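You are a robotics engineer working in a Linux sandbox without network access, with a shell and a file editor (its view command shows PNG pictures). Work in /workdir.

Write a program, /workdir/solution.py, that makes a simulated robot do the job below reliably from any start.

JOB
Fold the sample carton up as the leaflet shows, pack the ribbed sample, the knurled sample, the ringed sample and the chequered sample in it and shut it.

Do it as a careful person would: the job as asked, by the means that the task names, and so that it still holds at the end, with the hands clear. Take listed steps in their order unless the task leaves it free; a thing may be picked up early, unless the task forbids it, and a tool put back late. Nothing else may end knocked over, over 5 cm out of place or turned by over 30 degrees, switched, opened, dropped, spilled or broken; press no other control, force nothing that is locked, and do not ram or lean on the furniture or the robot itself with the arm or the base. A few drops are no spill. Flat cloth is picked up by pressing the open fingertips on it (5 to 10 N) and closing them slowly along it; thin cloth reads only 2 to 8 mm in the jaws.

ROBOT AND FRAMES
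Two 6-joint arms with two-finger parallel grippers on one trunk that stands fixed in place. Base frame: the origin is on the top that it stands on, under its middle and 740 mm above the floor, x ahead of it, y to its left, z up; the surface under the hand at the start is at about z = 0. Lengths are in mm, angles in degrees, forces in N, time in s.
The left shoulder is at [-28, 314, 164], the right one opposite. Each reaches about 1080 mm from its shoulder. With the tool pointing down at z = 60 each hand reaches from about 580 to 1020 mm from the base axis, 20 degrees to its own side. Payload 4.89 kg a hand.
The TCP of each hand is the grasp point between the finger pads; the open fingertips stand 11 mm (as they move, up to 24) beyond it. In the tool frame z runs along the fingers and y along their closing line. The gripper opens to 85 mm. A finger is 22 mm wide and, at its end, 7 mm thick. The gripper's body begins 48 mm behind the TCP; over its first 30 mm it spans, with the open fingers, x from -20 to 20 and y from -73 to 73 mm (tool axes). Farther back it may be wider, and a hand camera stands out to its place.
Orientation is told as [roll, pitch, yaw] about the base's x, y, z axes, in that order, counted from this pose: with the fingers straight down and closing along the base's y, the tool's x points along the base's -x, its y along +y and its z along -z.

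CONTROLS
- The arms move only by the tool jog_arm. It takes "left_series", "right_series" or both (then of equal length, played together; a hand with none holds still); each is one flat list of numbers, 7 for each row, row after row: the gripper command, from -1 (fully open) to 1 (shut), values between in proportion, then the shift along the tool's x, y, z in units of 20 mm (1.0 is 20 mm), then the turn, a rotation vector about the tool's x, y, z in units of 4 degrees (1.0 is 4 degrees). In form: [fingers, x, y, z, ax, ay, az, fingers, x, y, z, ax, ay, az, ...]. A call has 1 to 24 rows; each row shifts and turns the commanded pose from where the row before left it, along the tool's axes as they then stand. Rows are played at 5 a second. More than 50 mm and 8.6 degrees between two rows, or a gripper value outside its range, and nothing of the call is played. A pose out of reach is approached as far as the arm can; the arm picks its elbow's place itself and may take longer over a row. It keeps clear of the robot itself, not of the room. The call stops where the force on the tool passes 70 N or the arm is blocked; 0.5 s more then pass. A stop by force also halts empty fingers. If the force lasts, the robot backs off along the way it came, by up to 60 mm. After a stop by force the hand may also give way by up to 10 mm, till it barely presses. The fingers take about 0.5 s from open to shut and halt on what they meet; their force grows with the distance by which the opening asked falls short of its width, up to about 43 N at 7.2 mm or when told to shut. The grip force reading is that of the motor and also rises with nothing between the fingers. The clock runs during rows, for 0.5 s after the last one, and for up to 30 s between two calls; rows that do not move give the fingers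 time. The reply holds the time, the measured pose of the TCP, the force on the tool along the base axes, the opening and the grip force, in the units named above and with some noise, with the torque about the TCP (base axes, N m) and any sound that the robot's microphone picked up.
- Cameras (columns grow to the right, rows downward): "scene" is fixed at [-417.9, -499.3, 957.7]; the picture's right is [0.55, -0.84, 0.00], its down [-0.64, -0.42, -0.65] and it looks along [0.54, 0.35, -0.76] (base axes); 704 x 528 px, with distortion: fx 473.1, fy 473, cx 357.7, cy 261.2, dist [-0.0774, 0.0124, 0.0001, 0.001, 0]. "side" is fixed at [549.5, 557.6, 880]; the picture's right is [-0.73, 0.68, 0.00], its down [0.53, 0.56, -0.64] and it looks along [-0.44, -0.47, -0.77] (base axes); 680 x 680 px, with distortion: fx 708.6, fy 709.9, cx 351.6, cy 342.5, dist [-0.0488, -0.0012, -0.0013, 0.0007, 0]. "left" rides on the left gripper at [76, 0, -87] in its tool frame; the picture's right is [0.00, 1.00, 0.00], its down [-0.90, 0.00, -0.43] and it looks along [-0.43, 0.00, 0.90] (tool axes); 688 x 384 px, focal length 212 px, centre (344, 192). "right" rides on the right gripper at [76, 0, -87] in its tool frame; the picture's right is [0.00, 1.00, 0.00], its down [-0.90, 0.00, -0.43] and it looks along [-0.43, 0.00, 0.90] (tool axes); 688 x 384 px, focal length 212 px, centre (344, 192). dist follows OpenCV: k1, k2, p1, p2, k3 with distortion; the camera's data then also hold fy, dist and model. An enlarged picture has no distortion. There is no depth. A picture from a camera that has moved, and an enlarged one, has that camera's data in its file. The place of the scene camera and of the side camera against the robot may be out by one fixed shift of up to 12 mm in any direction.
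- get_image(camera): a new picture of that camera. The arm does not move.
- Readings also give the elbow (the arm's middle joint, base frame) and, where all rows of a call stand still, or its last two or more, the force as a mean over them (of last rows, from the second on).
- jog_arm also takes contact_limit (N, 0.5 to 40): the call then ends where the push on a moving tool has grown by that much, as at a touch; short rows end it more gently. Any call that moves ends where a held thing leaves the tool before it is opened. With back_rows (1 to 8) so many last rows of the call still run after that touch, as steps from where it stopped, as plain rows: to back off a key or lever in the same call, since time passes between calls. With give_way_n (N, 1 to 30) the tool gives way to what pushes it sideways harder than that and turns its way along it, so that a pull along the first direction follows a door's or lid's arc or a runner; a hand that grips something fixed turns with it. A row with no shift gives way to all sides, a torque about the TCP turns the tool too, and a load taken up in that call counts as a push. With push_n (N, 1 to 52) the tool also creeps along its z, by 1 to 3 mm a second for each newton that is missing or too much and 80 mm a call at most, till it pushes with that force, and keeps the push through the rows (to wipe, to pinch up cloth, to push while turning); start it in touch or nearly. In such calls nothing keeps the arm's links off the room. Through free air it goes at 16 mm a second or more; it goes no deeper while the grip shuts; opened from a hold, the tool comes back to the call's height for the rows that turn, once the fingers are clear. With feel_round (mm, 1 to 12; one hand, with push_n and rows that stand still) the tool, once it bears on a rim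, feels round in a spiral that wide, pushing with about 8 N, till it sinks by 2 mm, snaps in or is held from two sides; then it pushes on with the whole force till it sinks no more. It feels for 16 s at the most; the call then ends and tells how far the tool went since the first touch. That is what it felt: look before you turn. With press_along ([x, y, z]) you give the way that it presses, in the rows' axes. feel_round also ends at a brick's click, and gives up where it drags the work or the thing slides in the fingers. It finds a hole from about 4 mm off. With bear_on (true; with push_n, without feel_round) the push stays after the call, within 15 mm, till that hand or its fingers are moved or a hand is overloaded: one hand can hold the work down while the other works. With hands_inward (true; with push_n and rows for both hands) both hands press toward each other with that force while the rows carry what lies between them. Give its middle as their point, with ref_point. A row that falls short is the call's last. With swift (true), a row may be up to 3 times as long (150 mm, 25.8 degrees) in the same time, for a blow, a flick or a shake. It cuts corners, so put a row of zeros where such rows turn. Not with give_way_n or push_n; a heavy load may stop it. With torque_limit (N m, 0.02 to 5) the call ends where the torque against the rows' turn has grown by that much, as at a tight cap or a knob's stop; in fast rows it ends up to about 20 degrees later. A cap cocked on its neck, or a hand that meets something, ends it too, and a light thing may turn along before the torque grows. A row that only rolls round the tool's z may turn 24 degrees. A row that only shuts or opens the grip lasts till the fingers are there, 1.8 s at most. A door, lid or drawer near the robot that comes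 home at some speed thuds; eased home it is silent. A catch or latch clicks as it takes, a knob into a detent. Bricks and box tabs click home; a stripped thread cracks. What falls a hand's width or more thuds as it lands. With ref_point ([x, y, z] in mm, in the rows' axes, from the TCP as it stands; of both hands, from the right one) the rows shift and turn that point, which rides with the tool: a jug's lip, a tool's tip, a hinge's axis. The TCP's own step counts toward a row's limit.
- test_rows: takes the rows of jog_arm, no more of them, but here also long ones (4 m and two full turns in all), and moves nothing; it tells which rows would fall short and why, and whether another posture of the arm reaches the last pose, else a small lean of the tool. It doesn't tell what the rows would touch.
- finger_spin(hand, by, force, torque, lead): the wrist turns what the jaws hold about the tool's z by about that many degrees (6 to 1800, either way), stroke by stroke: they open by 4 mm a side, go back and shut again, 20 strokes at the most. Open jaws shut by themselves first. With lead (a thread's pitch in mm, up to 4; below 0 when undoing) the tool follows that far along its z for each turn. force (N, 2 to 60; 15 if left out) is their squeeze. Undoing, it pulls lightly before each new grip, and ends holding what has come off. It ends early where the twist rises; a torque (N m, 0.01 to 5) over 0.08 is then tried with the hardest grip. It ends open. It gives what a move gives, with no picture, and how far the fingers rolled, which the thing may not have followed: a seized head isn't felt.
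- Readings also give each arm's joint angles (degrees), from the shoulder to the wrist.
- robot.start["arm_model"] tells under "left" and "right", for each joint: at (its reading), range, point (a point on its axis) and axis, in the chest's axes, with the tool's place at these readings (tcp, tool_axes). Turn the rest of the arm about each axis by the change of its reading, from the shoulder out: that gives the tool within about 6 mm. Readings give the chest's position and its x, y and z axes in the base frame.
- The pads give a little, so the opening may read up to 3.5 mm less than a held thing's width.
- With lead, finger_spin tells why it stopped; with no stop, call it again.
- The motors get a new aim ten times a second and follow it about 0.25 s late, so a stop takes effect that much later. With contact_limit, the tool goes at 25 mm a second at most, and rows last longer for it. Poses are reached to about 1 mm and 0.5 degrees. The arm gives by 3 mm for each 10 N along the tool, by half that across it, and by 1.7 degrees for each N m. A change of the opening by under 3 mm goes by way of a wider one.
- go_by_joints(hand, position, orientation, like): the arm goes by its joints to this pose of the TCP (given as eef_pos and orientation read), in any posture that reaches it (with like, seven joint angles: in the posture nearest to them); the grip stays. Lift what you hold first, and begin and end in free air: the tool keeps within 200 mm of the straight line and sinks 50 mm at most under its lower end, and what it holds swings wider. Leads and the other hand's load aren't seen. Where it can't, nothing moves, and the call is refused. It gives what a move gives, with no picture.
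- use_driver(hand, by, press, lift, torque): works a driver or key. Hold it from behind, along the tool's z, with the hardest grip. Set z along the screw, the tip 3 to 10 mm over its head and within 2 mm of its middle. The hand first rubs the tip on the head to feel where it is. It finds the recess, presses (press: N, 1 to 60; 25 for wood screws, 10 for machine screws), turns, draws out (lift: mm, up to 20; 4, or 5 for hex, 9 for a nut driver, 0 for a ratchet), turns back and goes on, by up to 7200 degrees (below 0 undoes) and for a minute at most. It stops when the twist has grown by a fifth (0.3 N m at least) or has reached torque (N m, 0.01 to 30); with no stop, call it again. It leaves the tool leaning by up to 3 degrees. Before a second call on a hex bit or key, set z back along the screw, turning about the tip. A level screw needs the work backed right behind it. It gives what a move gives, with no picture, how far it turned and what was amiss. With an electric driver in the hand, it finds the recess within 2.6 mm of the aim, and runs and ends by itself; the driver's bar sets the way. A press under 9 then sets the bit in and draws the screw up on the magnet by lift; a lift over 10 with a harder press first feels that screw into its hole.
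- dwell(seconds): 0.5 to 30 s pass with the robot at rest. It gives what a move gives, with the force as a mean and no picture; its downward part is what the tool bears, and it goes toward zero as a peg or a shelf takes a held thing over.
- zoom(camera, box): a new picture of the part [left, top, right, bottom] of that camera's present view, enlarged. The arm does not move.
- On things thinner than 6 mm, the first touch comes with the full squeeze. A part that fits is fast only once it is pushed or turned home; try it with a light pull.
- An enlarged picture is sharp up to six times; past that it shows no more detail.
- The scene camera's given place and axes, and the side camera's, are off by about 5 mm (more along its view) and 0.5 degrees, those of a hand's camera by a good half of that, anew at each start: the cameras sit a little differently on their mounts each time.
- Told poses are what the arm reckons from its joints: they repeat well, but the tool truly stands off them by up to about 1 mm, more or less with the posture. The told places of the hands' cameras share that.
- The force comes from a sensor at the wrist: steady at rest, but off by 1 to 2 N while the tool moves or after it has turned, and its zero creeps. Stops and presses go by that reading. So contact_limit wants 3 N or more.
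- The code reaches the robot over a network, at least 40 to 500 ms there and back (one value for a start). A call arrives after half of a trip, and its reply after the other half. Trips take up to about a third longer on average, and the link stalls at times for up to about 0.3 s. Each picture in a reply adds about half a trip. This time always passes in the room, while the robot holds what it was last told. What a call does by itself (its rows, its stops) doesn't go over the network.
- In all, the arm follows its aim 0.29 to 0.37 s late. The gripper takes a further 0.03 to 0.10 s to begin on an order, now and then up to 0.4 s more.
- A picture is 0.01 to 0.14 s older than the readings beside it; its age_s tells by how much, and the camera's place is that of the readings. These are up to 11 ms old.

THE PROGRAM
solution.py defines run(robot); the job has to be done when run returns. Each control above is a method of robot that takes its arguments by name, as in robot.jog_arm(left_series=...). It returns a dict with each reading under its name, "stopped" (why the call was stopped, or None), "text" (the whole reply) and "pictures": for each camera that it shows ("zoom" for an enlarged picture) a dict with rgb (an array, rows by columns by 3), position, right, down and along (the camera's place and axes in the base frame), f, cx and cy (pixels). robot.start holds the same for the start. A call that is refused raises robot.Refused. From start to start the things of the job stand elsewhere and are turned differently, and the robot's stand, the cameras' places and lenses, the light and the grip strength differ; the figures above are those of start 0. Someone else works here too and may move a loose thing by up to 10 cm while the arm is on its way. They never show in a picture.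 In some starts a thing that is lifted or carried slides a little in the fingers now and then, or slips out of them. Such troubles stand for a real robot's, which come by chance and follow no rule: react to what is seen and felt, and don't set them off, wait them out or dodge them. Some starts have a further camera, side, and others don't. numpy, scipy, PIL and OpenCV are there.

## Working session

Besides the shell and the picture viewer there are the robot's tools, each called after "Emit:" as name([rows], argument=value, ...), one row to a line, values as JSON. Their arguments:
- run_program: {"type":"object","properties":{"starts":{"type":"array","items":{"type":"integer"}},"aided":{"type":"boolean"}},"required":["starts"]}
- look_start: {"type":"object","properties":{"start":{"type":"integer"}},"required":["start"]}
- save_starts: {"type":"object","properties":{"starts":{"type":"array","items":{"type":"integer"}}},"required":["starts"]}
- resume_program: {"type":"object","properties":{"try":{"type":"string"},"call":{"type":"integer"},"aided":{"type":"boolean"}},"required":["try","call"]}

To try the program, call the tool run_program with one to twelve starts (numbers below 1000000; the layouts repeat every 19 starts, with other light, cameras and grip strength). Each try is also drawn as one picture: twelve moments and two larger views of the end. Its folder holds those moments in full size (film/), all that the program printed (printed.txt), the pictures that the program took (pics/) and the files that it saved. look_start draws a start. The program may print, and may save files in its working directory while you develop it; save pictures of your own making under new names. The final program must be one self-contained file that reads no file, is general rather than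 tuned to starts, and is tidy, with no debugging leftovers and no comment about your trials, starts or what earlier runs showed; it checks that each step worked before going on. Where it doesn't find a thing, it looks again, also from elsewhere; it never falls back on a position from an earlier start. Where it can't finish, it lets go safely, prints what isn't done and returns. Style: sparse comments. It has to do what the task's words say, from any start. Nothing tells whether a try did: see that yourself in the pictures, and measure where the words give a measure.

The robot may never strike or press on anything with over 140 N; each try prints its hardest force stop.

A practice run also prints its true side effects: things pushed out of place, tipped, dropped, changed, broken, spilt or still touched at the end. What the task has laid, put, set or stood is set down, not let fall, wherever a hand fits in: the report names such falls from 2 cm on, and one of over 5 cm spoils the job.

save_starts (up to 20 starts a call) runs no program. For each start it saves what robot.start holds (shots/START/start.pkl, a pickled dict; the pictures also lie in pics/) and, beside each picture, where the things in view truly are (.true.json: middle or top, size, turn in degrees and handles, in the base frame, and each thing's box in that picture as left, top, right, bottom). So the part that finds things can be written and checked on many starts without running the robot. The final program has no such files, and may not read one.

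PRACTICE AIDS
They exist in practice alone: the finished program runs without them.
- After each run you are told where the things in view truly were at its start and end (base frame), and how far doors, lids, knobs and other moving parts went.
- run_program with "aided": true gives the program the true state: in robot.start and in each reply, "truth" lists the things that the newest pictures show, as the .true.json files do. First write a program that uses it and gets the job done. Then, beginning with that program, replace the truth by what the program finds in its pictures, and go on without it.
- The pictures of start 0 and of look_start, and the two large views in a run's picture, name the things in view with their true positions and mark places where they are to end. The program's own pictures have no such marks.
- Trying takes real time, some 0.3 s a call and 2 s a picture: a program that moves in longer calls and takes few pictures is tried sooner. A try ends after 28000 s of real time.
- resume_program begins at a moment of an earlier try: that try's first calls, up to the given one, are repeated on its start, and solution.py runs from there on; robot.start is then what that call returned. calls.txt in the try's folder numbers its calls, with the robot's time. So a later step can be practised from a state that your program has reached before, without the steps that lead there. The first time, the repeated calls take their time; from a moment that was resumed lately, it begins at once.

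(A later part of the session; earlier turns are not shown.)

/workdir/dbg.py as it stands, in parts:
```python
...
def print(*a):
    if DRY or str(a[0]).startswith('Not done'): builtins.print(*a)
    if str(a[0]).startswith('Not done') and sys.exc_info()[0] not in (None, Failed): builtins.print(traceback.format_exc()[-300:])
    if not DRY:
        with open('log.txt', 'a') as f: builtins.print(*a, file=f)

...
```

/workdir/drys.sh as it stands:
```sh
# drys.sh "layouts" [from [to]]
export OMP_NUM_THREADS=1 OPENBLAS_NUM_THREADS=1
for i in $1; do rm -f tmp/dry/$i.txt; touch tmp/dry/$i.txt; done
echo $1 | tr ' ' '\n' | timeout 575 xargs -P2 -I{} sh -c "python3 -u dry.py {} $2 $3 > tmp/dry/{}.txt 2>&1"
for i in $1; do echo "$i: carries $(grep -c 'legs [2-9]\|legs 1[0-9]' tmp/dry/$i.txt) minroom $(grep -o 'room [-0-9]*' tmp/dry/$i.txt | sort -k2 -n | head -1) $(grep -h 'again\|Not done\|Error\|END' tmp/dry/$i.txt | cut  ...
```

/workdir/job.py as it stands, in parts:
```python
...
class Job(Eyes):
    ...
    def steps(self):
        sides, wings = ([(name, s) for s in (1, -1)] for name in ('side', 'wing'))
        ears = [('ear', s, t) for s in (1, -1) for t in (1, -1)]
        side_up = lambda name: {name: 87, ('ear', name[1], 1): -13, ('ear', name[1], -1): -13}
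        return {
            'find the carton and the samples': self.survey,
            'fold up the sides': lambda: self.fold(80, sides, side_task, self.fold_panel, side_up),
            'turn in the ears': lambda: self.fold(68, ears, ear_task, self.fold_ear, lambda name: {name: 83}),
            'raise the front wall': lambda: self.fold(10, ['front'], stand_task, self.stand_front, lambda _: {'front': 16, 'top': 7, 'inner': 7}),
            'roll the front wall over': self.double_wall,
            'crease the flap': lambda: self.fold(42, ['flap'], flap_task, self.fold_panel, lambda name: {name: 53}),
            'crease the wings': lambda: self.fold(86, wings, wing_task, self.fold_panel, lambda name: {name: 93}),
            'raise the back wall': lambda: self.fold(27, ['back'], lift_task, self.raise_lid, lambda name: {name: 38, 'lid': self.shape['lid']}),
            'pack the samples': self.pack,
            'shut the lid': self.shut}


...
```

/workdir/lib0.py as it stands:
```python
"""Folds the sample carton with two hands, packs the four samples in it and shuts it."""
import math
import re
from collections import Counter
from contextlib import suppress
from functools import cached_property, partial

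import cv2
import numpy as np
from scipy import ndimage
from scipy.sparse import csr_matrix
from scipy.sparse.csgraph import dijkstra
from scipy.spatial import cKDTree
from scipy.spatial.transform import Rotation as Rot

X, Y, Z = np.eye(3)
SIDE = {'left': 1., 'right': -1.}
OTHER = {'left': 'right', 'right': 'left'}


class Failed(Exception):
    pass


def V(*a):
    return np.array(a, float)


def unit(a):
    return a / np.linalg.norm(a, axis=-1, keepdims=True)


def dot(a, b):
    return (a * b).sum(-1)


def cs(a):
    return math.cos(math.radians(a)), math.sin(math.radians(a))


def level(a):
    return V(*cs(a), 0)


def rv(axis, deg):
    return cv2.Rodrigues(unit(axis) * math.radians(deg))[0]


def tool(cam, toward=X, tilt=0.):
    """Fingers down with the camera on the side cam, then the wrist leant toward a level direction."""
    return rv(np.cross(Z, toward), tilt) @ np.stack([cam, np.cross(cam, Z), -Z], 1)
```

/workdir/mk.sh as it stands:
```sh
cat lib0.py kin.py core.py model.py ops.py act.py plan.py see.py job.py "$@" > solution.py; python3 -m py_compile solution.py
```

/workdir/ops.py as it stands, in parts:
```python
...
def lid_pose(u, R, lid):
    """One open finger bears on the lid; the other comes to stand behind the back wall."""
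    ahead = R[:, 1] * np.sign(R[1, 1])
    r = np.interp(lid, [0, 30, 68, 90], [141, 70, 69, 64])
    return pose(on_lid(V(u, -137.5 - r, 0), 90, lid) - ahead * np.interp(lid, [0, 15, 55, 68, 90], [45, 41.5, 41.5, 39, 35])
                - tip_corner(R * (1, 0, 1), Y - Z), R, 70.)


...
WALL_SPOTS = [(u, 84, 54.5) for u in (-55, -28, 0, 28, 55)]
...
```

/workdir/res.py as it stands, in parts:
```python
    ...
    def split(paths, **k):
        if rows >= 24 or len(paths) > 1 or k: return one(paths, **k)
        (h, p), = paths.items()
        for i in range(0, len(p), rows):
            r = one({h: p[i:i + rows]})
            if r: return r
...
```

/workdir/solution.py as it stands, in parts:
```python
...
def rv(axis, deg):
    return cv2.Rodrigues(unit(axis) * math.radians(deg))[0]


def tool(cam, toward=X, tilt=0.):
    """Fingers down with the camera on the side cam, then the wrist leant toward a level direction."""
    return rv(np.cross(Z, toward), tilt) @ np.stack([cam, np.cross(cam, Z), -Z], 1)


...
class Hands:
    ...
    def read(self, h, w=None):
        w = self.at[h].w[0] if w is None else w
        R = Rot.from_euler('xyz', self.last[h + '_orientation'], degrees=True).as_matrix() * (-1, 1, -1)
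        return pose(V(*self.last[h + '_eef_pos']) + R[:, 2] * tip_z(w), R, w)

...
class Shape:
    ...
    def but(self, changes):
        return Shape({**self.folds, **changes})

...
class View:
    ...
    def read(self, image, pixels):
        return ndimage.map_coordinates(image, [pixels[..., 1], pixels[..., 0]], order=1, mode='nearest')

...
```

```bash
cd /workdir && python3 - <<'E'
import ast,re,collections
src=open('solution.py').read()
t=ast.parse(src)
names=collections.Counter(re.findall(r'[A-Za-z_]\w*',src))
for n in ast.walk(t):
    if isinstance(n,(ast.FunctionDef,ast.ClassDef)) and names[n.name]<2: print('unused',n.name)
    if isinstance(n,ast.Assign):
        for x in ast.walk(n):
            if isinstance(x,ast.Name) and isinstance(x.ctx,ast.Store) and names[x.id]<2: print('unused',x.id)
for n in t.body:
    if isinstance(n,(ast.Import,ast.ImportFrom)):
        for a in n.names:
            if names[a.asname or a.name]<2: print('unused import',a.name)
print([i+1 for i,l in enumerate(src.split('\n')) if len(l)>145])
E
sh mk.sh dbg.py; timeout 500 sh drys.sh "0 16" 2>&1 | tail; sh mk.sh; grep -c "truth\|pickle\|open(" solution.py
```

```text
unused __len__
unused __iter__
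unused __add__
[453, 590, 592, 1762]
0: carries 13 minroom room 6  1 END 927|
16: carries 7 minroom room 8  1 END 801|
0
```

```bash
cd /workdir && awk 'length>138 {print FILENAME": "FNR": "$0}' lib0.py kin.py core.py model.py ops.py act.py plan.py see.py job.py
```

```text
ops.py: 40:     arc = [(0, chord + 8, 0)] + [(a, chord - np.interp(a, [0, 18], [2, 3]), 4) for a in (3, 4, 6, 9, 12, 16, 20, 25, 30, 35, 40, 46, 52, 58, 58, 58)]
ops.py: 175:     tucks = [(u, rv(Y, aside) @ tool(Y * cam, Y, ahead)) for u in (0, 25, -25) for cam in (1, -1) for ahead in (12, 25) for aside in leans]
ops.py: 177:     ways = [dict(cost=abs(aside), path=shut_path(u, R, min(50, shape['back'])), spots=WALL_SPOTS, args=(u, R), stay=lid_pose(u, R, 68) + lid_pose(u, R, 90))
ops.py: 179:     shapes = [shape.but({'back': a, 'lid': b, 'flap': 38}) for a, b in ((shape['back'], 0), (70, 0), (90, 0), (90, 25), (90, 35), (90, 43), (90, 50), (90, 57))]
job.py: 30:         options = [(d, turn + off, np.linalg.norm(d) / 5 + abs(off) / 2) for d in shifts for turn in turns for off in (0, 22, -22, 45, -45)]
job.py: 277:             if self.clicks < 2 and len(used) < 5 and all(abs(press.R - p.R).max() > .1 or abs(press.tip - p.tip).max() > 40 for p in used):
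job.py: 453:             'raise the front wall': lambda: self.fold(10, ['front'], stand_task, self.stand_front, lambda _: {'front': 16, 'top': 7, 'inner': 7}),
job.py: 457:             'raise the back wall': lambda: self.fold(27, ['back'], lift_task, self.raise_lid, lambda name: {name: 38, 'lid': self.shape['lid']}),
```

```bash
cd /workdir && python3 - <<'E'
def sub(f,pairs):
    s=open(f).read()
    for a,b in pairs:
        assert s.count(a)==1,(f,a)
        s=s.replace(a,b)
    open(f,'w').write(s)
sub('ops.py',[
("""    arc = [(0, chord + 8, 0)] + [(a, chord - np.interp(a, [0, 18], [2, 3]), 4) for a in (3, 4, 6, 9, 12, 16, 20, 25, 30, 35, 40, 46, 52, 58, 58, 58)]
""","""    angles = 3, 4, 6, 9, 12, 16, 20, 25, 30, 35, 40, 46, 52, 58, 58, 58
    arc = [(0, chord + 8, 0)] + [(a, chord - np.interp(a, [0, 18], [2, 3]), 4) for a in angles]
"""),
("""    tucks = [(u, rv(Y, aside) @ tool(Y * cam, Y, ahead)) for u in (0, 25, -25) for cam in (1, -1) for ahead in (12, 25) for aside in leans]
""","""    tucks = [(u, rv(Y, aside) @ tool(Y * cam, Y, ahead))
             for u in (0, 25, -25) for cam in (1, -1) for ahead in (12, 25) for aside in leans]
"""),
("""spots=WALL_SPOTS, args=(u, R), stay=lid_pose(u, R, 68) + lid_pose(u, R, 90))
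""","""spots=WALL_SPOTS, args=(u, R),
                 stay=lid_pose(u, R, 68) + lid_pose(u, R, 90))
"""),
("""    shapes = [shape.but({'back': a, 'lid': b, 'flap': 38}) for a, b in ((shape['back'], 0), (70, 0), (90, 0), (90, 25), (90, 35), (90, 43), (90, 50), (90, 57))]
""","""    stages = (shape['back'], 0), (70, 0), (90, 0), (90, 25), (90, 35), (90, 43), (90, 50), (90, 57)
    shapes = [shape.but({'back': a, 'lid': b, 'flap': 38}) for a, b in stages]
""")])
sub('job.py',[
("""        options = [(d, turn + off, np.linalg.norm(d) / 5 + abs(off) / 2) for d in shifts for turn in turns for off in (0, 22, -22, 45, -45)]
""","""        options = [(d, turn + off, np.linalg.norm(d) / 5 + abs(off) / 2)
                   for d in shifts for turn in turns for off in (0, 22, -22, 45, -45)]
"""),
("""            if self.clicks < 2 and len(used) < 5 and all(abs(press.R - p.R).max() > .1 or abs(press.tip - p.tip).max() > 40 for p in used):
""","""            fresh = all(abs(press.R - p.R).max() > .1 or abs(press.tip - p.tip).max() > 40 for p in used)
            if fresh and self.clicks < 2 and len(used) < 5:
"""),
("""        return {
            'find the carton""","""        front_up = lambda _: {'front': 16, 'top': 7, 'inner': 7}
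        back_up = lambda _: {'back': 38, 'lid': self.shape['lid']}
        return {
            'find the carton"""),
("self.stand_front, lambda _: {'front': 16, 'top': 7, 'inner': 7}),","self.stand_front, front_up),"),
("self.raise_lid, lambda name: {name: 38, 'lid': self.shape['lid']}),","self.raise_lid, back_up),")])
E
sh mk.sh dbg.py; timeout 500 sh drys.sh "1 15" 2>&1 | tail; sh mk.sh; tail -30 solution.py; cp solution.py bak5/solution_clean1.py
```

```text
1: carries 5 minroom room 12  1 END 760|
15: carries 10 minroom room 5  1 END 888|
    def steps(self):
        sides, wings = ([(name, s) for s in (1, -1)] for name in ('side', 'wing'))
        ears = [('ear', s, t) for s in (1, -1) for t in (1, -1)]
        side_up = lambda name: {name: 87, ('ear', name[1], 1): -13, ('ear', name[1], -1): -13}
        front_up = lambda _: {'front': 16, 'top': 7, 'inner': 7}
        back_up = lambda _: {'back': 38, 'lid': self.shape['lid']}
        return {
            'find the carton and the samples': self.survey,
            'fold up the sides': lambda: self.fold(80, sides, side_task, self.fold_panel, side_up),
            'turn in the ears': lambda: self.fold(68, ears, ear_task, self.fold_ear, lambda name: {name: 83}),
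            'raise the front wall': lambda: self.fold(10, ['front'], stand_task, self.stand_front, front_up),
            'roll the front wall over': self.double_wall,
            'crease the flap': lambda: self.fold(42, ['flap'], flap_task, self.fold_panel, lambda name: {name: 53}),
            'crease the wings': lambda: self.fold(86, wings, wing_task, self.fold_panel, lambda name: {name: 93}),
            'raise the back wall': lambda: self.fold(27, ['back'], lift_task, self.raise_lid, back_up),
            'pack the samples': self.pack,
            'shut the lid': self.shut}


def run(robot):
    job = Job(robot)
    steps = job.steps()
    try:
        for title in list(steps):
            steps[title]()
            del steps[title]
    except Exception as why:
        print('Not done: %s. Reason: %s.' % ('; '.join(steps), why))
        with suppress(Failed, robot.Refused):
            job.retreat()
```

Emit:
run_program(starts=[91,92,93,94,95,96,97,98,99,100,101,102], aided=false)

```text
start 91: the program ran to its end; ended at 1467 s after 701 calls; force stops 0; side effects: none; picture: runs/065_start91/film.png
truly, at the start (base frame, mm): sample carton middle [171.0, 216.0, 2.0], turned -168.0 degrees; ribbed sample middle [342.0, -255.0, 16.0], turned 89.0 degrees; sample carton inside top [171.0, 214.0, 3.0], turned -168.0 degrees; knurled sample middle [266.0, -250.0, 16.0], turned 84.0 degrees; ringed sample middle [191.0, -245.0, 16.0], turned 88.0 degrees; chequered sample middle [115.0, -241.0, 16.0], turned 85.0 degrees; sample carton leaflet middle [426.0, 121.0, 133.0], turned -77.0 degrees; sample carton left lid wing middle [312.0, 19.0, 2.0], turned to 0.0 degrees (shut 90.0, open 0.0); sample carton left back ear middle [299.0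, 129.0, 2.0], turned to 0.0 degrees (shut 90.0, open 0.0); sample carton left side middle [276.0, 238.0, 2.0], turned to -0.0 degrees (shut 90.0, open 0.0); sample carton lid middle [217.0, 2.0, 2.0], turned to 0.0 degrees (shut 90.0, open 0.0)
truly, at the end (base frame, mm): sample carton middle [31.0, 195.0, 2.0], turned -130.0 degrees; ribbed sample middle [56.0, 232.0, 12.0], turned -137.0 degrees; sample carton inside top [32.0, 194.0, 3.0], turned -130.0 degrees; knurled sample middle [73.0, 175.0, 12.0], turned 151.0 degrees; ringed sample middle [20.0, 152.0, 12.0], turned 141.0 degrees; chequered sample middle [-8.0, 218.0, 12.0], turned -40.0 degrees; sample carton lid flap middle [109.0, 131.0, 213.0], turned to 58.0 degrees (shut 90.0, open 0.0); sample carton right lid wing middle [58.0, 71.0, 123.0], turned to 86.6 degrees (shut 90.0, open 0.0); sample carton lid middle [123.0, 118.0, 120.0], turned to 44.1 degrees (shut 90.0, open 0.0); sample carton left lid wing middle [158.0, 191.0, 123.0], turned to 86.4 degrees (shut 90.0, open 0.0); sample carton wall top middle [-34.0, 248.0, 53.0], turned to 83.4 degrees (shut 90.0, open 0.0); sample carton right side middle [-21.0, 132.0, 27.0], turned to 88.9 degrees (shut 90.0, open 0.0); sample carton right back ear middle [62.0, 99.0, 28.0], turned to 85.9 degrees (shut 90.0, open 0.0); sample carton right front ear middle [-67.0, 208.0, 28.0], turned to 89.6 degrees (shut 90.0, open 0.0); sample carton inner wall middle [-31.0, 246.0, 28.0], turned to 95.7 degrees (shut 90.0, open 0.0); sample carton front wall middle [-36.0, 250.0, 27.0], turned to 89.5 degrees (shut 90.0, open 0.0)
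truly, parts that move: sample carton left lid wing turns from 90 (shut) to 0 (open) degrees: 0 at the start, 0 to 157 on the way, 86.4 at the end; sample carton left back ear turns from 90 (shut) to 0 (open) degrees: 0 at the start, -27.9 to 153 on the way, 85.9 at the end; sample carton left side turns from 90 (shut) to 0 (open) degrees: -0 at the start, -0 to 146.7 on the way, 88.9 at the end; sample carton lid turns from 90 (shut) to 0 (open) degrees: 0 at the start, -0.9 to 79.2 on the way, 44.1 at the end; sample carton back wall turns from 90 (shut) to 0 (open) degrees: -0 at the start, -1 to 90.5 on the way, 46.7 at the end; sample carton front wall turns from 90 (shut) to 0 (open) degrees: -0 at the start, -0 to 90.5 on the way, 89.5 at the end; sample carton right side turns from 90 (shut) to 0 (open) degrees: -0 at the start, -0 to 146.6 on the way, 88.9 at the end; sample carton left front ear turns from 90 (shut) to 0 (open) degrees: -0 at the start, -27.9 to 155.5 on the way, 89.6 at the end
Trying again: the carton is not where it was
Not done: shut the lid. Reason: the lid does not stay down.

start 92: the program ran to its end; ended at 1189 s after 486 calls; force stops 1, the hardest at 70 N; side effects: none; picture: runs/065_start92/film.png
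truly, at the start (base frame, mm): sample carton middle [102.0, 204.0, 2.0], turned -169.0 degrees; ribbed sample middle [4.0, -246.0, 16.0], turned -85.0 degrees; sample carton inside top [102.0, 202.0, 3.0], turned -169.0 degrees; knurled sample middle [80.0, -243.0, 16.0], turned -90.0 degrees; ringed sample middle [156.0, -239.0, 16.0], turned -85.0 degrees; chequered sample middle [232.0, -236.0, 16.0], turned -89.0 degrees; sample carton leaflet middle [453.0, 14.0, 133.0], turned -99.0 degrees; sample carton left lid wing middle [240.0, 5.0, 2.0], turned to 0.0 degrees (shut 90.0, open 0.0); sample carton left back ear middle [228.0, 115.0, 2.0], turned to 0.0 degrees (shut 90.0, open 0.0); sample board middle [116.0, -241.0, 4.0], turned -87.0 degrees
truly, at the end (base frame, mm): sample carton middle [249.0, 124.0, 2.0], turned 178.0 degrees; ribbed sample middle [292.0, 124.0, 12.0], turned -2.0 degrees; sample carton inside top [249.0, 122.0, 3.0], turned 178.0 degrees; knurled sample middle [207.0, 117.0, 12.0], turned 178.0 degrees; ringed sample middle [259.0, 70.0, 12.0], turned -92.0 degrees; chequered sample middle [240.0, 170.0, 12.0], turned 178.0 degrees; sample carton left side middle [331.0, 121.0, 27.0], turned to 89.4 degrees (shut 90.0, open 0.0); sample carton left lid wing middle [325.0, 117.0, 31.0], turned to 93.5 degrees (shut 90.0, open 0.0); sample carton left front ear middle [305.0, 205.0, 27.0], turned to 89.6 degrees (shut 90.0, open 0.0); sample carton wall top middle [253.0, 207.0, 53.0], turned to 79.1 degrees (shut 90.0, open 0.0); sample carton leaflet middle [453.0, 14.0, 133.0], turned -99.0 degrees; sample carton lid middle [249.0, 117.0, 51.0], turned to 93.5 degrees (shut 90.0, open 0.0); sample carton lid flap middle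 [252.0, 199.0, 28.0], turned to 86.3 degrees (shut 90.0, open 0.0); sample carton inner wall middle [252.0, 203.0, 29.0], turned to 99.9 degrees (shut 90.0, open 0.0); sample carton front wall middle [253.0, 210.0, 27.0], turned to 89.6 degrees (shut 90.0, open 0.0); sample carton left back ear middle [299.0, 38.0, 27.0], turned to 89.7 degrees (shut 90.0, open 0.0)
truly, parts that move: sample carton left lid wing turns from 90 (shut) to 0 (open) degrees: 0 at the start, 0 to 157.8 on the way, 93.5 at the end; sample carton left back ear turns from 90 (shut) to 0 (open) degrees: 0 at the start, -27.9 to 153.9 on the way, 89.7 at the end; sample carton left side turns from 90 (shut) to 0 (open) degrees: -0 at the start, -0 to 146.8 on the way, 89.4 at the end; sample carton back wall turns from 90 (shut) to 0 (open) degrees: -0 at the start, -5.1 to 90.5 on the way, 87.6 at the end; sample carton left front ear turns from 90 (shut) to 0 (open) degrees: -0 at the start, -27.9 to 155.9 on the way, 89.6 at the end; sample carton lid flap turns from 90 (shut) to 0 (open) degrees: 0 at the start, 0 to 102.7 on the way, 86.3 at the end; sample carton right back ear turns from 90 (shut) to 0 (open) degrees: 0 at the start, -27.7 to 156.7 on the way, 89.5 at the end; sample carton right side turns from 90 (shut) to 0 (open) degrees: -0 at the start, -0 to 146.1 on the way, 90 at the end
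Trying again: stopped in row 2 (right hand): the force on the tool passed its limit at 70 N (the readings are from after the stop); the commanded pose is now the measured one

start 93: the program ran to its end; ended at 1123 s after 527 calls; force stops 0; side effects: none; picture: runs/065_start93/film.png
truly, at the start (base frame, mm): sample carton middle [66.0, 236.0, 2.0], turned -146.0 degrees; ribbed sample middle [186.0, -258.0, 16.0], turned -68.0 degrees; sample carton inside top [67.0, 234.0, 3.0], turned -146.0 degrees; knurled sample middle [257.0, -232.0, 16.0], turned -73.0 degrees; ringed sample middle [329.0, -206.0, 16.0], turned -68.0 degrees; chequered sample middle [400.0, -181.0, 16.0], turned -72.0 degrees; sample carton leaflet middle [465.0, 109.0, 133.0], turned -91.0 degrees; sample carton left lid wing middle [270.0, 105.0, 2.0], turned to 0.0 degrees (shut 90.0, open 0.0); sample board middle [291.0, -220.0, 4.0], turned -70.0 degrees; sample carton lid flap middle [245.0, -31.0, 2.0], turned to 0.0 degrees (shut 90.0, open 0.0); sample carton left back ear middle [217.0, 203.0, 2.0], turned to 0.0 degrees (shut 90.0, open 0.0); sample carton lid middle [188.0, 54.0, 2.0], turned to 0.0 degrees (shut 90.0, open 0.0)
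truly, at the end (base frame, mm): sample carton middle [261.0, 142.0, 2.0], turned -176.0 degrees; ribbed sample middle [304.0, 148.0, 12.0], turned -86.0 degrees; sample carton inside top [262.0, 141.0, 3.0], turned -176.0 degrees; knurled sample middle [276.0, 92.0, 12.0], turned 3.0 degrees; ringed sample middle [223.0, 131.0, 12.0], turned 3.0 degrees; chequered sample middle [248.0, 188.0, 12.0], turned 4.0 degrees; sample carton leaflet middle [467.0, 110.0, 133.0], turned -90.0 degrees; sample carton left lid wing middle [338.0, 143.0, 30.0], turned to 90.8 degrees (shut 90.0, open 0.0); sample carton left side middle [343.0, 148.0, 27.0], turned to 90.2 degrees (shut 90.0, open 0.0); sample carton left back ear middle [320.0, 63.0, 27.0], turned to 89.5 degrees (shut 90.0, open 0.0); sample carton lid middle [262.0, 135.0, 50.0], turned to 94.0 degrees (shut 90.0, open 0.0); sample carton back wall middle [267.0, 55.0, 27.0], turned to 87.6 degrees (shut 90.0, open 0.0); sample carton wall top middle [256.0, 226.0, 53.0], turned to 89.0 degrees (shut 90.0, open 0.0); sample carton lid flap middle [256.0, 217.0, 27.0], turned to 85.8 degrees (shut 90.0, open 0.0); sample carton inner wall middle [256.0, 222.0, 27.0], turned to 90.2 degrees (shut 90.0, open 0.0); sample carton right back ear middle [214.0, 56.0, 27.0], turned to 89.5 degrees (shut 90.0, open 0.0)
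truly, parts that move: sample carton left lid wing turns from 90 (shut) to 0 (open) degrees: 0 at the start, 0 to 157.5 on the way, 90.8 at the end; sample carton lid flap turns from 90 (shut) to 0 (open) degrees: 0 at the start, 0 to 102.6 on the way, 85.8 at the end; sample carton left back ear turns from 90 (shut) to 0 (open) degrees: 0 at the start, -31.1 to 156.5 on the way, 89.5 at the end; sample carton lid turns from 90 (shut) to 0 (open) degrees: 0 at the start, -3 to 94 on the way, 94 at the end; sample carton back wall turns from 90 (shut) to 0 (open) degrees: -0 at the start, -2.1 to 90.5 on the way, 87.6 at the end; sample carton left side turns from 90 (shut) to 0 (open) degrees: -0 at the start, -0 to 147.5 on the way, 90.2 at the end; sample carton right back ear turns from 90 (shut) to 0 (open) degrees: 0 at the start, -31 to 157.6 on the way, 89.5 at the end; sample carton right side turns from 90 (shut) to 0 (open) degrees: -0 at the start, -0 to 147.4 on the way, 89.8 at the end

start 94: the program ran to its end; ended at 1219 s after 562 calls; force stops 1, the hardest at 70 N; side effects: none; picture: runs/065_start94/film.png
truly, at the start (base frame, mm): sample carton middle [29.0, 201.0, 2.0], turned -169.0 degrees; ribbed sample middle [42.0, -215.0, 16.0], turned -103.0 degrees; sample carton inside top [29.0, 200.0, 3.0], turned -169.0 degrees; knurled sample middle [115.0, -235.0, 16.0], turned -108.0 degrees; ringed sample middle [188.0, -255.0, 16.0], turned -104.0 degrees; chequered sample middle [262.0, -276.0, 16.0], turned -107.0 degrees; sample carton leaflet middle [450.0, 109.0, 133.0], turned -78.0 degrees
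truly, at the end (base frame, mm): sample carton middle [132.0, 102.0, 2.0], turned -127.0 degrees; ribbed sample middle [154.0, 135.0, 12.0], turned 53.0 degrees; sample carton inside top [133.0, 101.0, 3.0], turned -127.0 degrees; knurled sample middle [112.0, 62.0, 12.0], turned -127.0 degrees; ringed sample middle [181.0, 77.0, 12.0], turned -37.0 degrees; chequered sample middle [89.0, 117.0, 12.0], turned -127.0 degrees; sample carton left lid wing middle [181.0, 161.0, 31.0], turned to 90.1 degrees (shut 90.0, open 0.0); sample carton left side middle [181.0, 167.0, 27.0], turned to 90.0 degrees (shut 90.0, open 0.0); sample carton left back ear middle [230.0, 94.0, 27.0], turned to 89.5 degrees (shut 90.0, open 0.0); sample carton lid middle [137.0, 98.0, 51.0], turned to 93.6 degrees (shut 90.0, open 0.0); sample carton left front ear middle [97.0, 194.0, 27.0], turned to 89.6 degrees (shut 90.0, open 0.0); sample carton back wall middle [201.0, 49.0, 27.0], turned to 87.6 degrees (shut 90.0, open 0.0); sample carton wall top middle [65.0, 153.0, 53.0], turned to 88.2 degrees (shut 90.0, open 0.0); sample carton lid flap middle [72.0, 148.0, 28.0], turned to 86.1 degrees (shut 90.0, open 0.0); sample carton leaflet middle [450.0, 109.0, 133.0], turned -78.0 degrees; sample carton inner wall middle [68.0, 150.0, 28.0], turned to 91.0 degrees (shut 90.0, open 0.0)
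truly, parts that move: sample carton left side turns from 90 (shut) to 0 (open) degrees: -0 at the start, -0 to 146.5 on the way, 90 at the end; sample carton left back ear turns from 90 (shut) to 0 (open) degrees: 0 at the start, -27.9 to 155.4 on the way, 89.5 at the end; sample carton back wall turns from 90 (shut) to 0 (open) degrees: -0 at the start, -0.4 to 90.5 on the way, 87.6 at the end; sample carton right back ear turns from 90 (shut) to 0 (open) degrees: 0 at the start, -27.9 to 155.3 on the way, 89.4 at the end; sample carton lid turns from 90 (shut) to 0 (open) degrees: 0 at the start, -1.1 to 93.6 on the way, 93.6 at the end; sample carton right side turns from 90 (shut) to 0 (open) degrees: -0 at the start, -0 to 146.6 on the way, 89.4 at the end; sample carton right lid wing turns from 90 (shut) to 0 (open) degrees: 0 at the start, 0 to 155.9 on the way, 91.9 at the end; sample carton left lid wing turns from 90 (shut) to 0 (open) degrees: 0 at the start, 0 to 157.1 on the way, 90.1 at the end
Trying again: stopped in row 5 (left hand): the force on the tool passed its limit at 70 N (the readings are from after the stop); the commanded pose is now the measured one
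Trying again: stopped in row 5 (right hand): the force on the tool changed by as much as was asked; the commanded pose now lies on the row's line, as far along as the tool got
Trying again: the sample is not where it was

start 95: the program ran to its end; ended at 1601 s after 605 calls; force stops 0; side effects: none; picture: runs/065_start95/film.png
truly, at the start (base frame, mm): sample carton middle [20.0, 165.0, 2.0], turned 165.0 degrees; ribbed sample middle [97.0, -279.0, 16.0], turned -62.0 degrees; sample carton inside top [20.0, 164.0, 3.0], turned 165.0 degrees; knurled sample middle [166.0, -246.0, 16.0], turned -67.0 degrees; ringed sample middle [235.0, -214.0, 16.0], turned -63.0 degrees; chequered sample middle [304.0, -182.0, 16.0], turned -67.0 degrees; sample carton leaflet middle [410.0, 188.0, 133.0], turned -100.0 degrees; sample board middle [199.0, -231.0, 4.0], turned -65.0 degrees
truly, at the end (base frame, mm): sample carton middle [91.0, 145.0, 2.0], turned -132.0 degrees; ribbed sample middle [70.0, 107.0, 12.0], turned -132.0 degrees; sample carton inside top [92.0, 143.0, 3.0], turned -132.0 degrees; knurled sample middle [116.0, 174.0, 12.0], turned 140.0 degrees; ringed sample middle [137.0, 119.0, 12.0], turned 48.0 degrees; chequered sample middle [50.0, 167.0, 12.0], turned 47.0 degrees; sample carton left lid wing middle [145.0, 199.0, 34.0], turned to 90.5 degrees (shut 90.0, open 0.0); sample carton left side middle [145.0, 205.0, 27.0], turned to 90.0 degrees (shut 90.0, open 0.0); sample carton left back ear middle [188.0, 128.0, 27.0], turned to 89.5 degrees (shut 90.0, open 0.0); sample carton lid middle [96.0, 140.0, 53.0], turned to 91.9 degrees (shut 90.0, open 0.0); sample carton left front ear middle [64.0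, 239.0, 27.0], turned to 89.6 degrees (shut 90.0, open 0.0); sample carton leaflet middle [410.0, 188.0, 133.0], turned -100.0 degrees; sample carton back wall middle [156.0, 86.0, 27.0], turned to 87.5 degrees (shut 90.0, open 0.0); sample carton wall top middle [29.0, 200.0, 53.0], turned to 87.9 degrees (shut 90.0, open 0.0); sample carton lid flap middle [35.0, 195.0, 33.0], turned to 87.6 degrees (shut 90.0, open 0.0); sample carton inner wall middle [32.0, 198.0, 28.0], turned to 91.3 degrees (shut 90.0, open 0.0)
truly, parts that move: sample carton left front ear turns from 90 (shut) to 0 (open) degrees: -0 at the start, -28 to 152.9 on the way, 89.6 at the end; sample carton left side turns from 90 (shut) to 0 (open) degrees: -0 at the start, -0 to 146.8 on the way, 90 at the end; sample carton left back ear turns from 90 (shut) to 0 (open) degrees: 0 at the start, -27.9 to 154.8 on the way, 89.5 at the end; sample carton back wall turns from 90 (shut) to 0 (open) degrees: -0 at the start, -1.8 to 90.5 on the way, 87.5 at the end; sample carton left lid wing turns from 90 (shut) to 0 (open) degrees: 0 at the start, 0 to 158.1 on the way, 90.5 at the end; sample carton front wall turns from 90 (shut) to 0 (open) degrees: -0 at the start, -0.1 to 90.5 on the way, 89.4 at the end; sample carton right side turns from 90 (shut) to 0 (open) degrees: -0 at the start, -0 to 146.4 on the way, 90.2 at the end; sample carton lid turns from 90 (shut) to 0 (open) degrees: 0 at the start, -0.8 to 91.9 on the way, 91.9 at the end
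Trying again: the fold is out of reach
Trying again: the fold is out of reach

start 96: the program ran to its end; ended at 1118 s after 495 calls; force stops 0; side effects: none; picture: runs/065_start96/film.png
truly, at the start (base frame, mm): sample carton middle [167.0, 182.0, 2.0], turned 150.0 degrees; ribbed sample middle [179.0, -278.0, 16.0], turned -75.0 degrees; sample carton inside top [166.0, 180.0, 3.0], turned 150.0 degrees; knurled sample middle [254.0, -263.0, 16.0], turned -80.0 degrees; ringed sample middle [328.0, -247.0, 16.0], turned -76.0 degrees; chequered sample middle [402.0, -231.0, 16.0], turned -80.0 degrees; sample carton leaflet middle [478.0, 69.0, 133.0], turned -104.0 degrees; sample board middle [289.0, -255.0, 4.0], turned -78.0 degrees
truly, at the end (base frame, mm): sample carton middle [281.0, 157.0, 2.0], turned -180.0 degrees; ribbed sample middle [239.0, 147.0, 12.0], turned 180.0 degrees; sample carton inside top [281.0, 155.0, 3.0], turned -180.0 degrees; knurled sample middle [325.0, 160.0, 12.0], turned 0.0 degrees; ringed sample middle [293.0, 105.0, 12.0], turned 0.0 degrees; chequered sample middle [271.0, 201.0, 12.0], turned 0.0 degrees; sample carton left side middle [363.0, 157.0, 27.0], turned to 90.0 degrees (shut 90.0, open 0.0); sample carton left lid wing middle [358.0, 153.0, 31.0], turned to 92.2 degrees (shut 90.0, open 0.0); sample carton left front ear middle [333.0, 240.0, 27.0], turned to 89.6 degrees (shut 90.0, open 0.0); sample carton leaflet middle [478.0, 69.0, 133.0], turned -104.0 degrees; sample carton wall top middle [281.0, 240.0, 53.0], turned to 85.6 degrees (shut 90.0, open 0.0); sample carton lid middle [281.0, 150.0, 51.0], turned to 93.4 degrees (shut 90.0, open 0.0); sample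 carton lid flap middle [281.0, 232.0, 29.0], turned to 86.3 degrees (shut 90.0, open 0.0); sample carton inner wall middle [281.0, 236.0, 28.0], turned to 93.5 degrees (shut 90.0, open 0.0); sample carton front wall middle [281.0, 244.0, 27.0], turned to 89.5 degrees (shut 90.0, open 0.0); sample carton left back ear middle [335.0, 73.0, 27.0], turned to 89.5 degrees (shut 90.0, open 0.0)
truly, parts that move: sample carton front wall turns from 90 (shut) to 0 (open) degrees: -0 at the start, -1.5 to 90.4 on the way, 89.5 at the end; sample carton left side turns from 90 (shut) to 0 (open) degrees: -0 at the start, -0 to 146.5 on the way, 90 at the end; sample carton wall top turns from 90 (shut) to 0 (open) degrees: -0 at the start, -0.4 to 87.2 on the way, 85.6 at the end; sample carton left front ear turns from 90 (shut) to 0 (open) degrees: -0 at the start, -27.9 to 155 on the way, 89.6 at the end; sample carton inner wall turns from 90 (shut) to 0 (open) degrees: -0 at the start, -0 to 110.1 on the way, 93.5 at the end; sample carton right side turns from 90 (shut) to 0 (open) degrees: -0 at the start, -0 to 146.7 on the way, 89.4 at the end; sample carton back wall turns from 90 (shut) to 0 (open) degrees: -0 at the start, -0.5 to 90.5 on the way, 87.6 at the end; sample carton right front ear turns from 90 (shut) to 0 (open) degrees: -0 at the start, -27.9 to 156.1 on the way, 89.6 at the end
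Trying again: the edge is not felt where it was seen

start 97: the program ran to its end; ended at 1263 s after 563 calls; force stops 0; side effects: none; picture: runs/065_start97/film.png
truly, at the start (base frame, mm): sample carton middle [72.0, 180.0, 2.0], turned 156.0 degrees; ribbed sample middle [386.0, -244.0, 16.0], turned 122.0 degrees; sample carton inside top [71.0, 178.0, 3.0], turned 156.0 degrees; knurled sample middle [319.0, -281.0, 16.0], turned 117.0 degrees; ringed sample middle [253.0, -319.0, 16.0], turned 122.0 degrees; chequered sample middle [187.0, -356.0, 16.0], turned 118.0 degrees; sample carton leaflet middle [449.0, 85.0, 133.0], turned -80.0 degrees; sample carton left side middle [170.0, 137.0, 2.0], turned to -0.0 degrees (shut 90.0, open 0.0); sample board middle [288.0, -299.0, 4.0], turned 120.0 degrees; sample carton left back ear middle [125.0, 35.0, 2.0], turned to 0.0 degrees (shut 90.0, open 0.0); sample carton left front ear middle [215.0, 240.0, 2.0], turned to -0.0 degrees (shut 90.0, open 0.0)
truly, at the end (base frame, mm): sample carton middle [150.0, 112.0, 2.0], turned -140.0 degrees; ribbed sample middle [124.0, 78.0, 12.0], turned -140.0 degrees; sample carton inside top [151.0, 111.0, 3.0], turned -140.0 degrees; knurled sample middle [180.0, 138.0, 12.0], turned 40.0 degrees; ringed sample middle [191.0, 77.0, 12.0], turned 40.0 degrees; chequered sample middle [111.0, 139.0, 12.0], turned 41.0 degrees; sample carton left side middle [212.0, 165.0, 27.0], turned to 89.8 degrees (shut 90.0, open 0.0); sample carton left lid wing middle [211.0, 158.0, 31.0], turned to 92.7 degrees (shut 90.0, open 0.0); sample carton left front ear middle [136.0, 210.0, 27.0], turned to 89.6 degrees (shut 90.0, open 0.0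); sample carton wall top middle [96.0, 176.0, 53.0], turned to 89.1 degrees (shut 90.0, open 0.0); sample carton lid middle [155.0, 107.0, 50.0], turned to 93.8 degrees (shut 90.0, open 0.0); sample carton lid flap middle [102.0, 170.0, 27.0], turned to 85.9 degrees (shut 90.0, open 0.0); sample carton inner wall middle [99.0, 173.0, 27.0], turned to 90.1 degrees (shut 90.0, open 0.0); sample carton front wall middle [94.0, 179.0, 27.0], turned to 89.4 degrees (shut 90.0, open 0.0); sample carton left back ear middle [244.0, 83.0, 27.0], turned to 89.5 degrees (shut 90.0, open 0.0); sample carton leaflet middle [449.0, 85.0, 133.0], turned -80.0 degrees
truly, parts that move: sample carton left side turns from 90 (shut) to 0 (open) degrees: -0 at the start, -0 to 146.9 on the way, 89.8 at the end; sample carton left back ear turns from 90 (shut) to 0 (open) degrees: 0 at the start, -28.3 to 155.9 on the way, 89.5 at the end; sample carton left front ear turns from 90 (shut) to 0 (open) degrees: -0 at the start, -28.3 to 154.5 on the way, 89.6 at the end; sample carton front wall turns from 90 (shut) to 0 (open) degrees: -0 at the start, -0 to 90.5 on the way, 89.4 at the end; sample carton wall top turns from 90 (shut) to 0 (open) degrees: -0 at the start, -0.7 to 89.8 on the way, 89.1 at the end; sample carton inner wall turns from 90 (shut) to 0 (open) degrees: -0 at the start, -0 to 110.2 on the way, 90.1 at the end; sample carton back wall turns from 90 (shut) to 0 (open) degrees: -0 at the start, -2.2 to 90.5 on the way, 87.6 at the end; sample carton right side turns from 90 (shut) to 0 (open) degrees: -0 at the start, -0 to 146.5 on the way, 89.2 at the end
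Trying again: the carton is not where it was

start 98: the program ran to its end; ended at 1233 s after 555 calls; force stops 0; side effects: none; picture: runs/065_start98/film.png
truly, at the start (base frame, mm): sample carton middle [35.0, 168.0, 2.0], turned -176.0 degrees; ribbed sample middle [23.0, -245.0, 16.0], turned -97.0 degrees; sample carton inside top [35.0, 166.0, 3.0], turned -176.0 degrees; knurled sample middle [97.0, -258.0, 16.0], turned -102.0 degrees; ringed sample middle [172.0, -270.0, 16.0], turned -98.0 degrees; chequered sample middle [247.0, -283.0, 16.0], turned -101.0 degrees; sample carton leaflet middle [425.0, 103.0, 133.0], turned -81.0 degrees; sample carton left lid wing middle [146.0, -48.0, 2.0], turned to 0.0 degrees (shut 90.0, open 0.0); sample carton left back ear middle [149.0, 63.0, 2.0], turned to 0.0 degrees (shut 90.0, open 0.0)
truly, at the end (base frame, mm): sample carton middle [153.0, 100.0, 2.0], turned -132.0 degrees; ribbed sample middle [140.0, 58.0, 12.0], turned -132.0 degrees; sample carton inside top [154.0, 98.0, 3.0], turned -132.0 degrees; knurled sample middle [187.0, 125.0, 12.0], turned -132.0 degrees; ringed sample middle [203.0, 68.0, 12.0], turned -41.0 degrees; chequered sample middle [112.0, 120.0, 12.0], turned 139.0 degrees; sample carton left side middle [207.0, 160.0, 27.0], turned to 89.8 degrees (shut 90.0, open 0.0); sample carton left lid wing middle [207.0, 154.0, 31.0], turned to 90.6 degrees (shut 90.0, open 0.0); sample carton wall top middle [90.0, 155.0, 53.0], turned to 86.7 degrees (shut 90.0, open 0.0); sample carton lid middle [158.0, 95.0, 51.0], turned to 93.4 degrees (shut 90.0, open 0.0); sample carton lid flap middle [96.0, 150.0, 29.0], turned to 86.3 degrees (shut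 90.0, open 0.0); sample carton inner wall middle [93.0, 153.0, 28.0], turned to 92.5 degrees (shut 90.0, open 0.0); sample carton front wall middle [88.0, 157.0, 27.0], turned to 89.4 degrees (shut 90.0, open 0.0); sample carton left back ear middle [250.0, 83.0, 27.0], turned to 89.5 degrees (shut 90.0, open 0.0); sample carton leaflet middle [425.0, 103.0, 133.0], turned -81.0 degrees; sample carton back wall middle [218.0, 41.0, 27.0], turned to 87.6 degrees (shut 90.0, open 0.0)
truly, parts that move: sample carton left lid wing turns from 90 (shut) to 0 (open) degrees: 0 at the start, 0 to 156.5 on the way, 90.6 at the end; sample carton left back ear turns from 90 (shut) to 0 (open) degrees: 0 at the start, -27.9 to 155.1 on the way, 89.5 at the end; sample carton left side turns from 90 (shut) to 0 (open) degrees: -0 at the start, -0 to 146.7 on the way, 89.8 at the end; sample carton left front ear turns from 90 (shut) to 0 (open) degrees: -0 at the start, -27.9 to 155.9 on the way, 89.6 at the end; sample carton back wall turns from 90 (shut) to 0 (open) degrees: -0 at the start, -1.4 to 90.5 on the way, 87.6 at the end; sample carton lid turns from 90 (shut) to 0 (open) degrees: 0 at the start, -1 to 93.4 on the way, 93.4 at the end; sample carton right back ear turns from 90 (shut) to 0 (open) degrees: 0 at the start, -27.9 to 155.5 on the way, 89.5 at the end; sample carton right side turns from 90 (shut) to 0 (open) degrees: -0 at the start, -0 to 146.5 on the way, 89.2 at the end
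Trying again: the carton is not where it was

start 99: the program ran to its end; ended at 1290 s after 624 calls; force stops 0; side effects: none; picture: runs/065_start99/film.png
truly, at the start (base frame, mm): sample carton middle [41.0, 228.0, 2.0], turned -163.0 degrees; ribbed sample middle [238.0, -405.0, 16.0], turned 15.0 degrees; sample carton inside top [41.0, 226.0, 3.0], turned -163.0 degrees; knurled sample middle [221.0, -331.0, 16.0], turned 10.0 degrees; ringed sample middle [204.0, -257.0, 16.0], turned 15.0 degrees; chequered sample middle [188.0, -183.0, 16.0], turned 11.0 degrees; sample carton leaflet middle [454.0, 118.0, 133.0], turned -88.0 degrees; sample carton left lid wing middle [198.0, 42.0, 2.0], turned to 0.0 degrees (shut 90.0, open 0.0)
truly, at the end (base frame, mm): sample carton middle [181.0, 119.0, 2.0], turned -140.0 degrees; sample carton inside top [182.0, 118.0, 3.0], turned -140.0 degrees; knurled sample middle [224.0, 84.0, 12.0], turned -50.0 degrees; ringed sample middle [143.0, 146.0, 12.0], turned -50.0 degrees; chequered sample middle [155.0, 84.0, 12.0], turned 130.0 degrees; sample carton left lid wing middle [243.0, 165.0, 31.0], turned to 90.1 degrees (shut 90.0, open 0.0); sample carton left side middle [243.0, 171.0, 27.0], turned to 90.0 degrees (shut 90.0, open 0.0); sample carton leaflet middle [454.0, 118.0, 133.0], turned -88.0 degrees; sample carton left back ear middle [275.0, 89.0, 27.0], turned to 89.5 degrees (shut 90.0, open 0.0); sample carton lid middle [185.0, 113.0, 51.0], turned to 93.7 degrees (shut 90.0, open 0.0); sample carton left front ear middle [168.0, 216.0, 27.0], turned to 89.6 degrees (shut 90.0, open 0.0); sample carton back wall middle [237.0, 51.0, 27.0], turned to 87.6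 degrees (shut 90.0, open 0.0); sample carton wall top middle [127.0, 183.0, 53.0], turned to 84.6 degrees (shut 90.0, open 0.0); sample carton lid flap middle [133.0, 177.0, 28.0], turned to 86.0 degrees (shut 90.0, open 0.0); sample carton inner wall middle [130.0, 180.0, 28.0], turned to 94.6 degrees (shut 90.0, open 0.0); sample carton front wall middle [125.0, 186.0, 27.0], turned to 89.5 degrees (shut 90.0, open 0.0)
truly, parts that move: sample carton left lid wing turns from 90 (shut) to 0 (open) degrees: 0 at the start, 0 to 155.9 on the way, 90.1 at the end; sample carton left back ear turns from 90 (shut) to 0 (open) degrees: 0 at the start, -25.7 to 147.1 on the way, 89.5 at the end; sample carton left side turns from 90 (shut) to 0 (open) degrees: -0 at the start, -0 to 145.4 on the way, 90 at the end; sample carton back wall turns from 90 (shut) to 0 (open) degrees: -0 at the start, -1.7 to 90.5 on the way, 87.6 at the end; sample carton right back ear turns from 90 (shut) to 0 (open) degrees: 0 at the start, -27.9 to 156 on the way, 89.4 at the end; sample carton lid turns from 90 (shut) to 0 (open) degrees: 0 at the start, -0.8 to 93.7 on the way, 93.7 at the end; sample carton right side turns from 90 (shut) to 0 (open) degrees: -0 at the start, -0 to 146.8 on the way, 89.7 at the end; sample carton right lid wing turns from 90 (shut) to 0 (open) degrees: 0 at the start, 0 to 156.3 on the way, 91.9 at the end
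Trying again: the sample is not between the fingers
Trying again: the sample is not where it was

start 100: the program ran to its end; ended at 1416 s after 598 calls; force stops 0; side effects: none; picture: runs/065_start100/film.png
truly, at the start (base frame, mm): sample carton middle [175.0, 230.0, 2.0], turned 174.0 degrees; ribbed sample middle [70.0, -174.0, 16.0], turned -119.0 degrees; sample carton inside top [174.0, 228.0, 3.0], turned 174.0 degrees; knurled sample middle [135.0, -213.0, 16.0], turned -124.0 degrees; ringed sample middle [200.0, -253.0, 16.0], turned -120.0 degrees; chequered sample middle [264.0, -293.0, 16.0], turned -123.0 degrees; sample carton leaflet middle [480.0, 76.0, 133.0], turned -91.0 degrees; sample carton left back ear middle [270.0, 108.0, 2.0], turned to 0.0 degrees (shut 90.0, open 0.0); sample carton left side middle [281.0, 219.0, 2.0], turned to -0.0 degrees (shut 90.0, open 0.0)
truly, at the end (base frame, mm): sample carton middle [288.0, 161.0, 2.0], turned 178.0 degrees; ribbed sample middle [330.0, 161.0, 12.0], turned 178.0 degrees; sample carton inside top [288.0, 159.0, 3.0], turned 178.0 degrees; knurled sample middle [298.0, 106.0, 12.0], turned -92.0 degrees; ringed sample middle [247.0, 153.0, 12.0], turned -92.0 degrees; chequered sample middle [280.0, 205.0, 12.0], turned 88.0 degrees; sample carton right side middle [207.0, 164.0, 27.0], turned to 89.9 degrees (shut 90.0, open 0.0); sample carton wall top middle [291.0, 244.0, 53.0], turned to 88.2 degrees (shut 90.0, open 0.0); sample carton right back ear middle [232.0, 78.0, 27.0], turned to 86.1 degrees (shut 90.0, open 0.0); sample carton inner wall middle [291.0, 240.0, 28.0], turned to 90.9 degrees (shut 90.0, open 0.0); sample carton front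 wall middle [291.0, 248.0, 27.0], turned to 89.4 degrees (shut 90.0, open 0.0); sample carton left front ear middle [344.0, 242.0, 27.0], turned to 89.6 degrees (shut 90.0, open 0.0); sample carton left back ear middle [339.0, 74.0, 27.0], turned to 86.7 degrees (shut 90.0, open 0.0); sample carton back wall middle [285.0, 53.0, 16.0], turned to 34.9 degrees (shut 90.0, open 0.0); sample carton left side middle [370.0, 158.0, 27.0], turned to 89.2 degrees (shut 90.0, open 0.0); sample carton right lid wing middle [204.0, -47.0, 60.0], turned to 90.5 degrees (shut 90.0, open 0.0)
truly, parts that move: sample carton left back ear turns from 90 (shut) to 0 (open) degrees: 0 at the start, -27.5 to 156.6 on the way, 86.7 at the end; sample carton left side turns from 90 (shut) to 0 (open) degrees: -0 at the start, -0 to 146.1 on the way, 89.2 at the end; sample carton back wall turns from 90 (shut) to 0 (open) degrees: -0 at the start, -1.8 to 35.7 on the way, 34.9 at the end; sample carton front wall turns from 90 (shut) to 0 (open) degrees: -0 at the start, -0 to 90.5 on the way, 89.4 at the end; sample carton right side turns from 90 (shut) to 0 (open) degrees: -0 at the start, -0 to 146.9 on the way, 89.9 at the end; sample carton left front ear turns from 90 (shut) to 0 (open) degrees: -0 at the start, -27.5 to 155.4 on the way, 89.6 at the end; sample carton right back ear turns from 90 (shut) to 0 (open) degrees: 0 at the start, -28.5 to 155.7 on the way, 86.1 at the end; sample carton lid turns from 90 (shut) to 0 (open) degrees: 0 at the start, -29.5 to 1.4 on the way, -28.5 at the end
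Trying again: the holding finger is not on the carton
Not done: shut the lid. Reason: the lid does not stay down.

start 101: the program ran to its end; ended at 1159 s after 541 calls; force stops 0; side effects: none; picture: runs/065_start101/film.png
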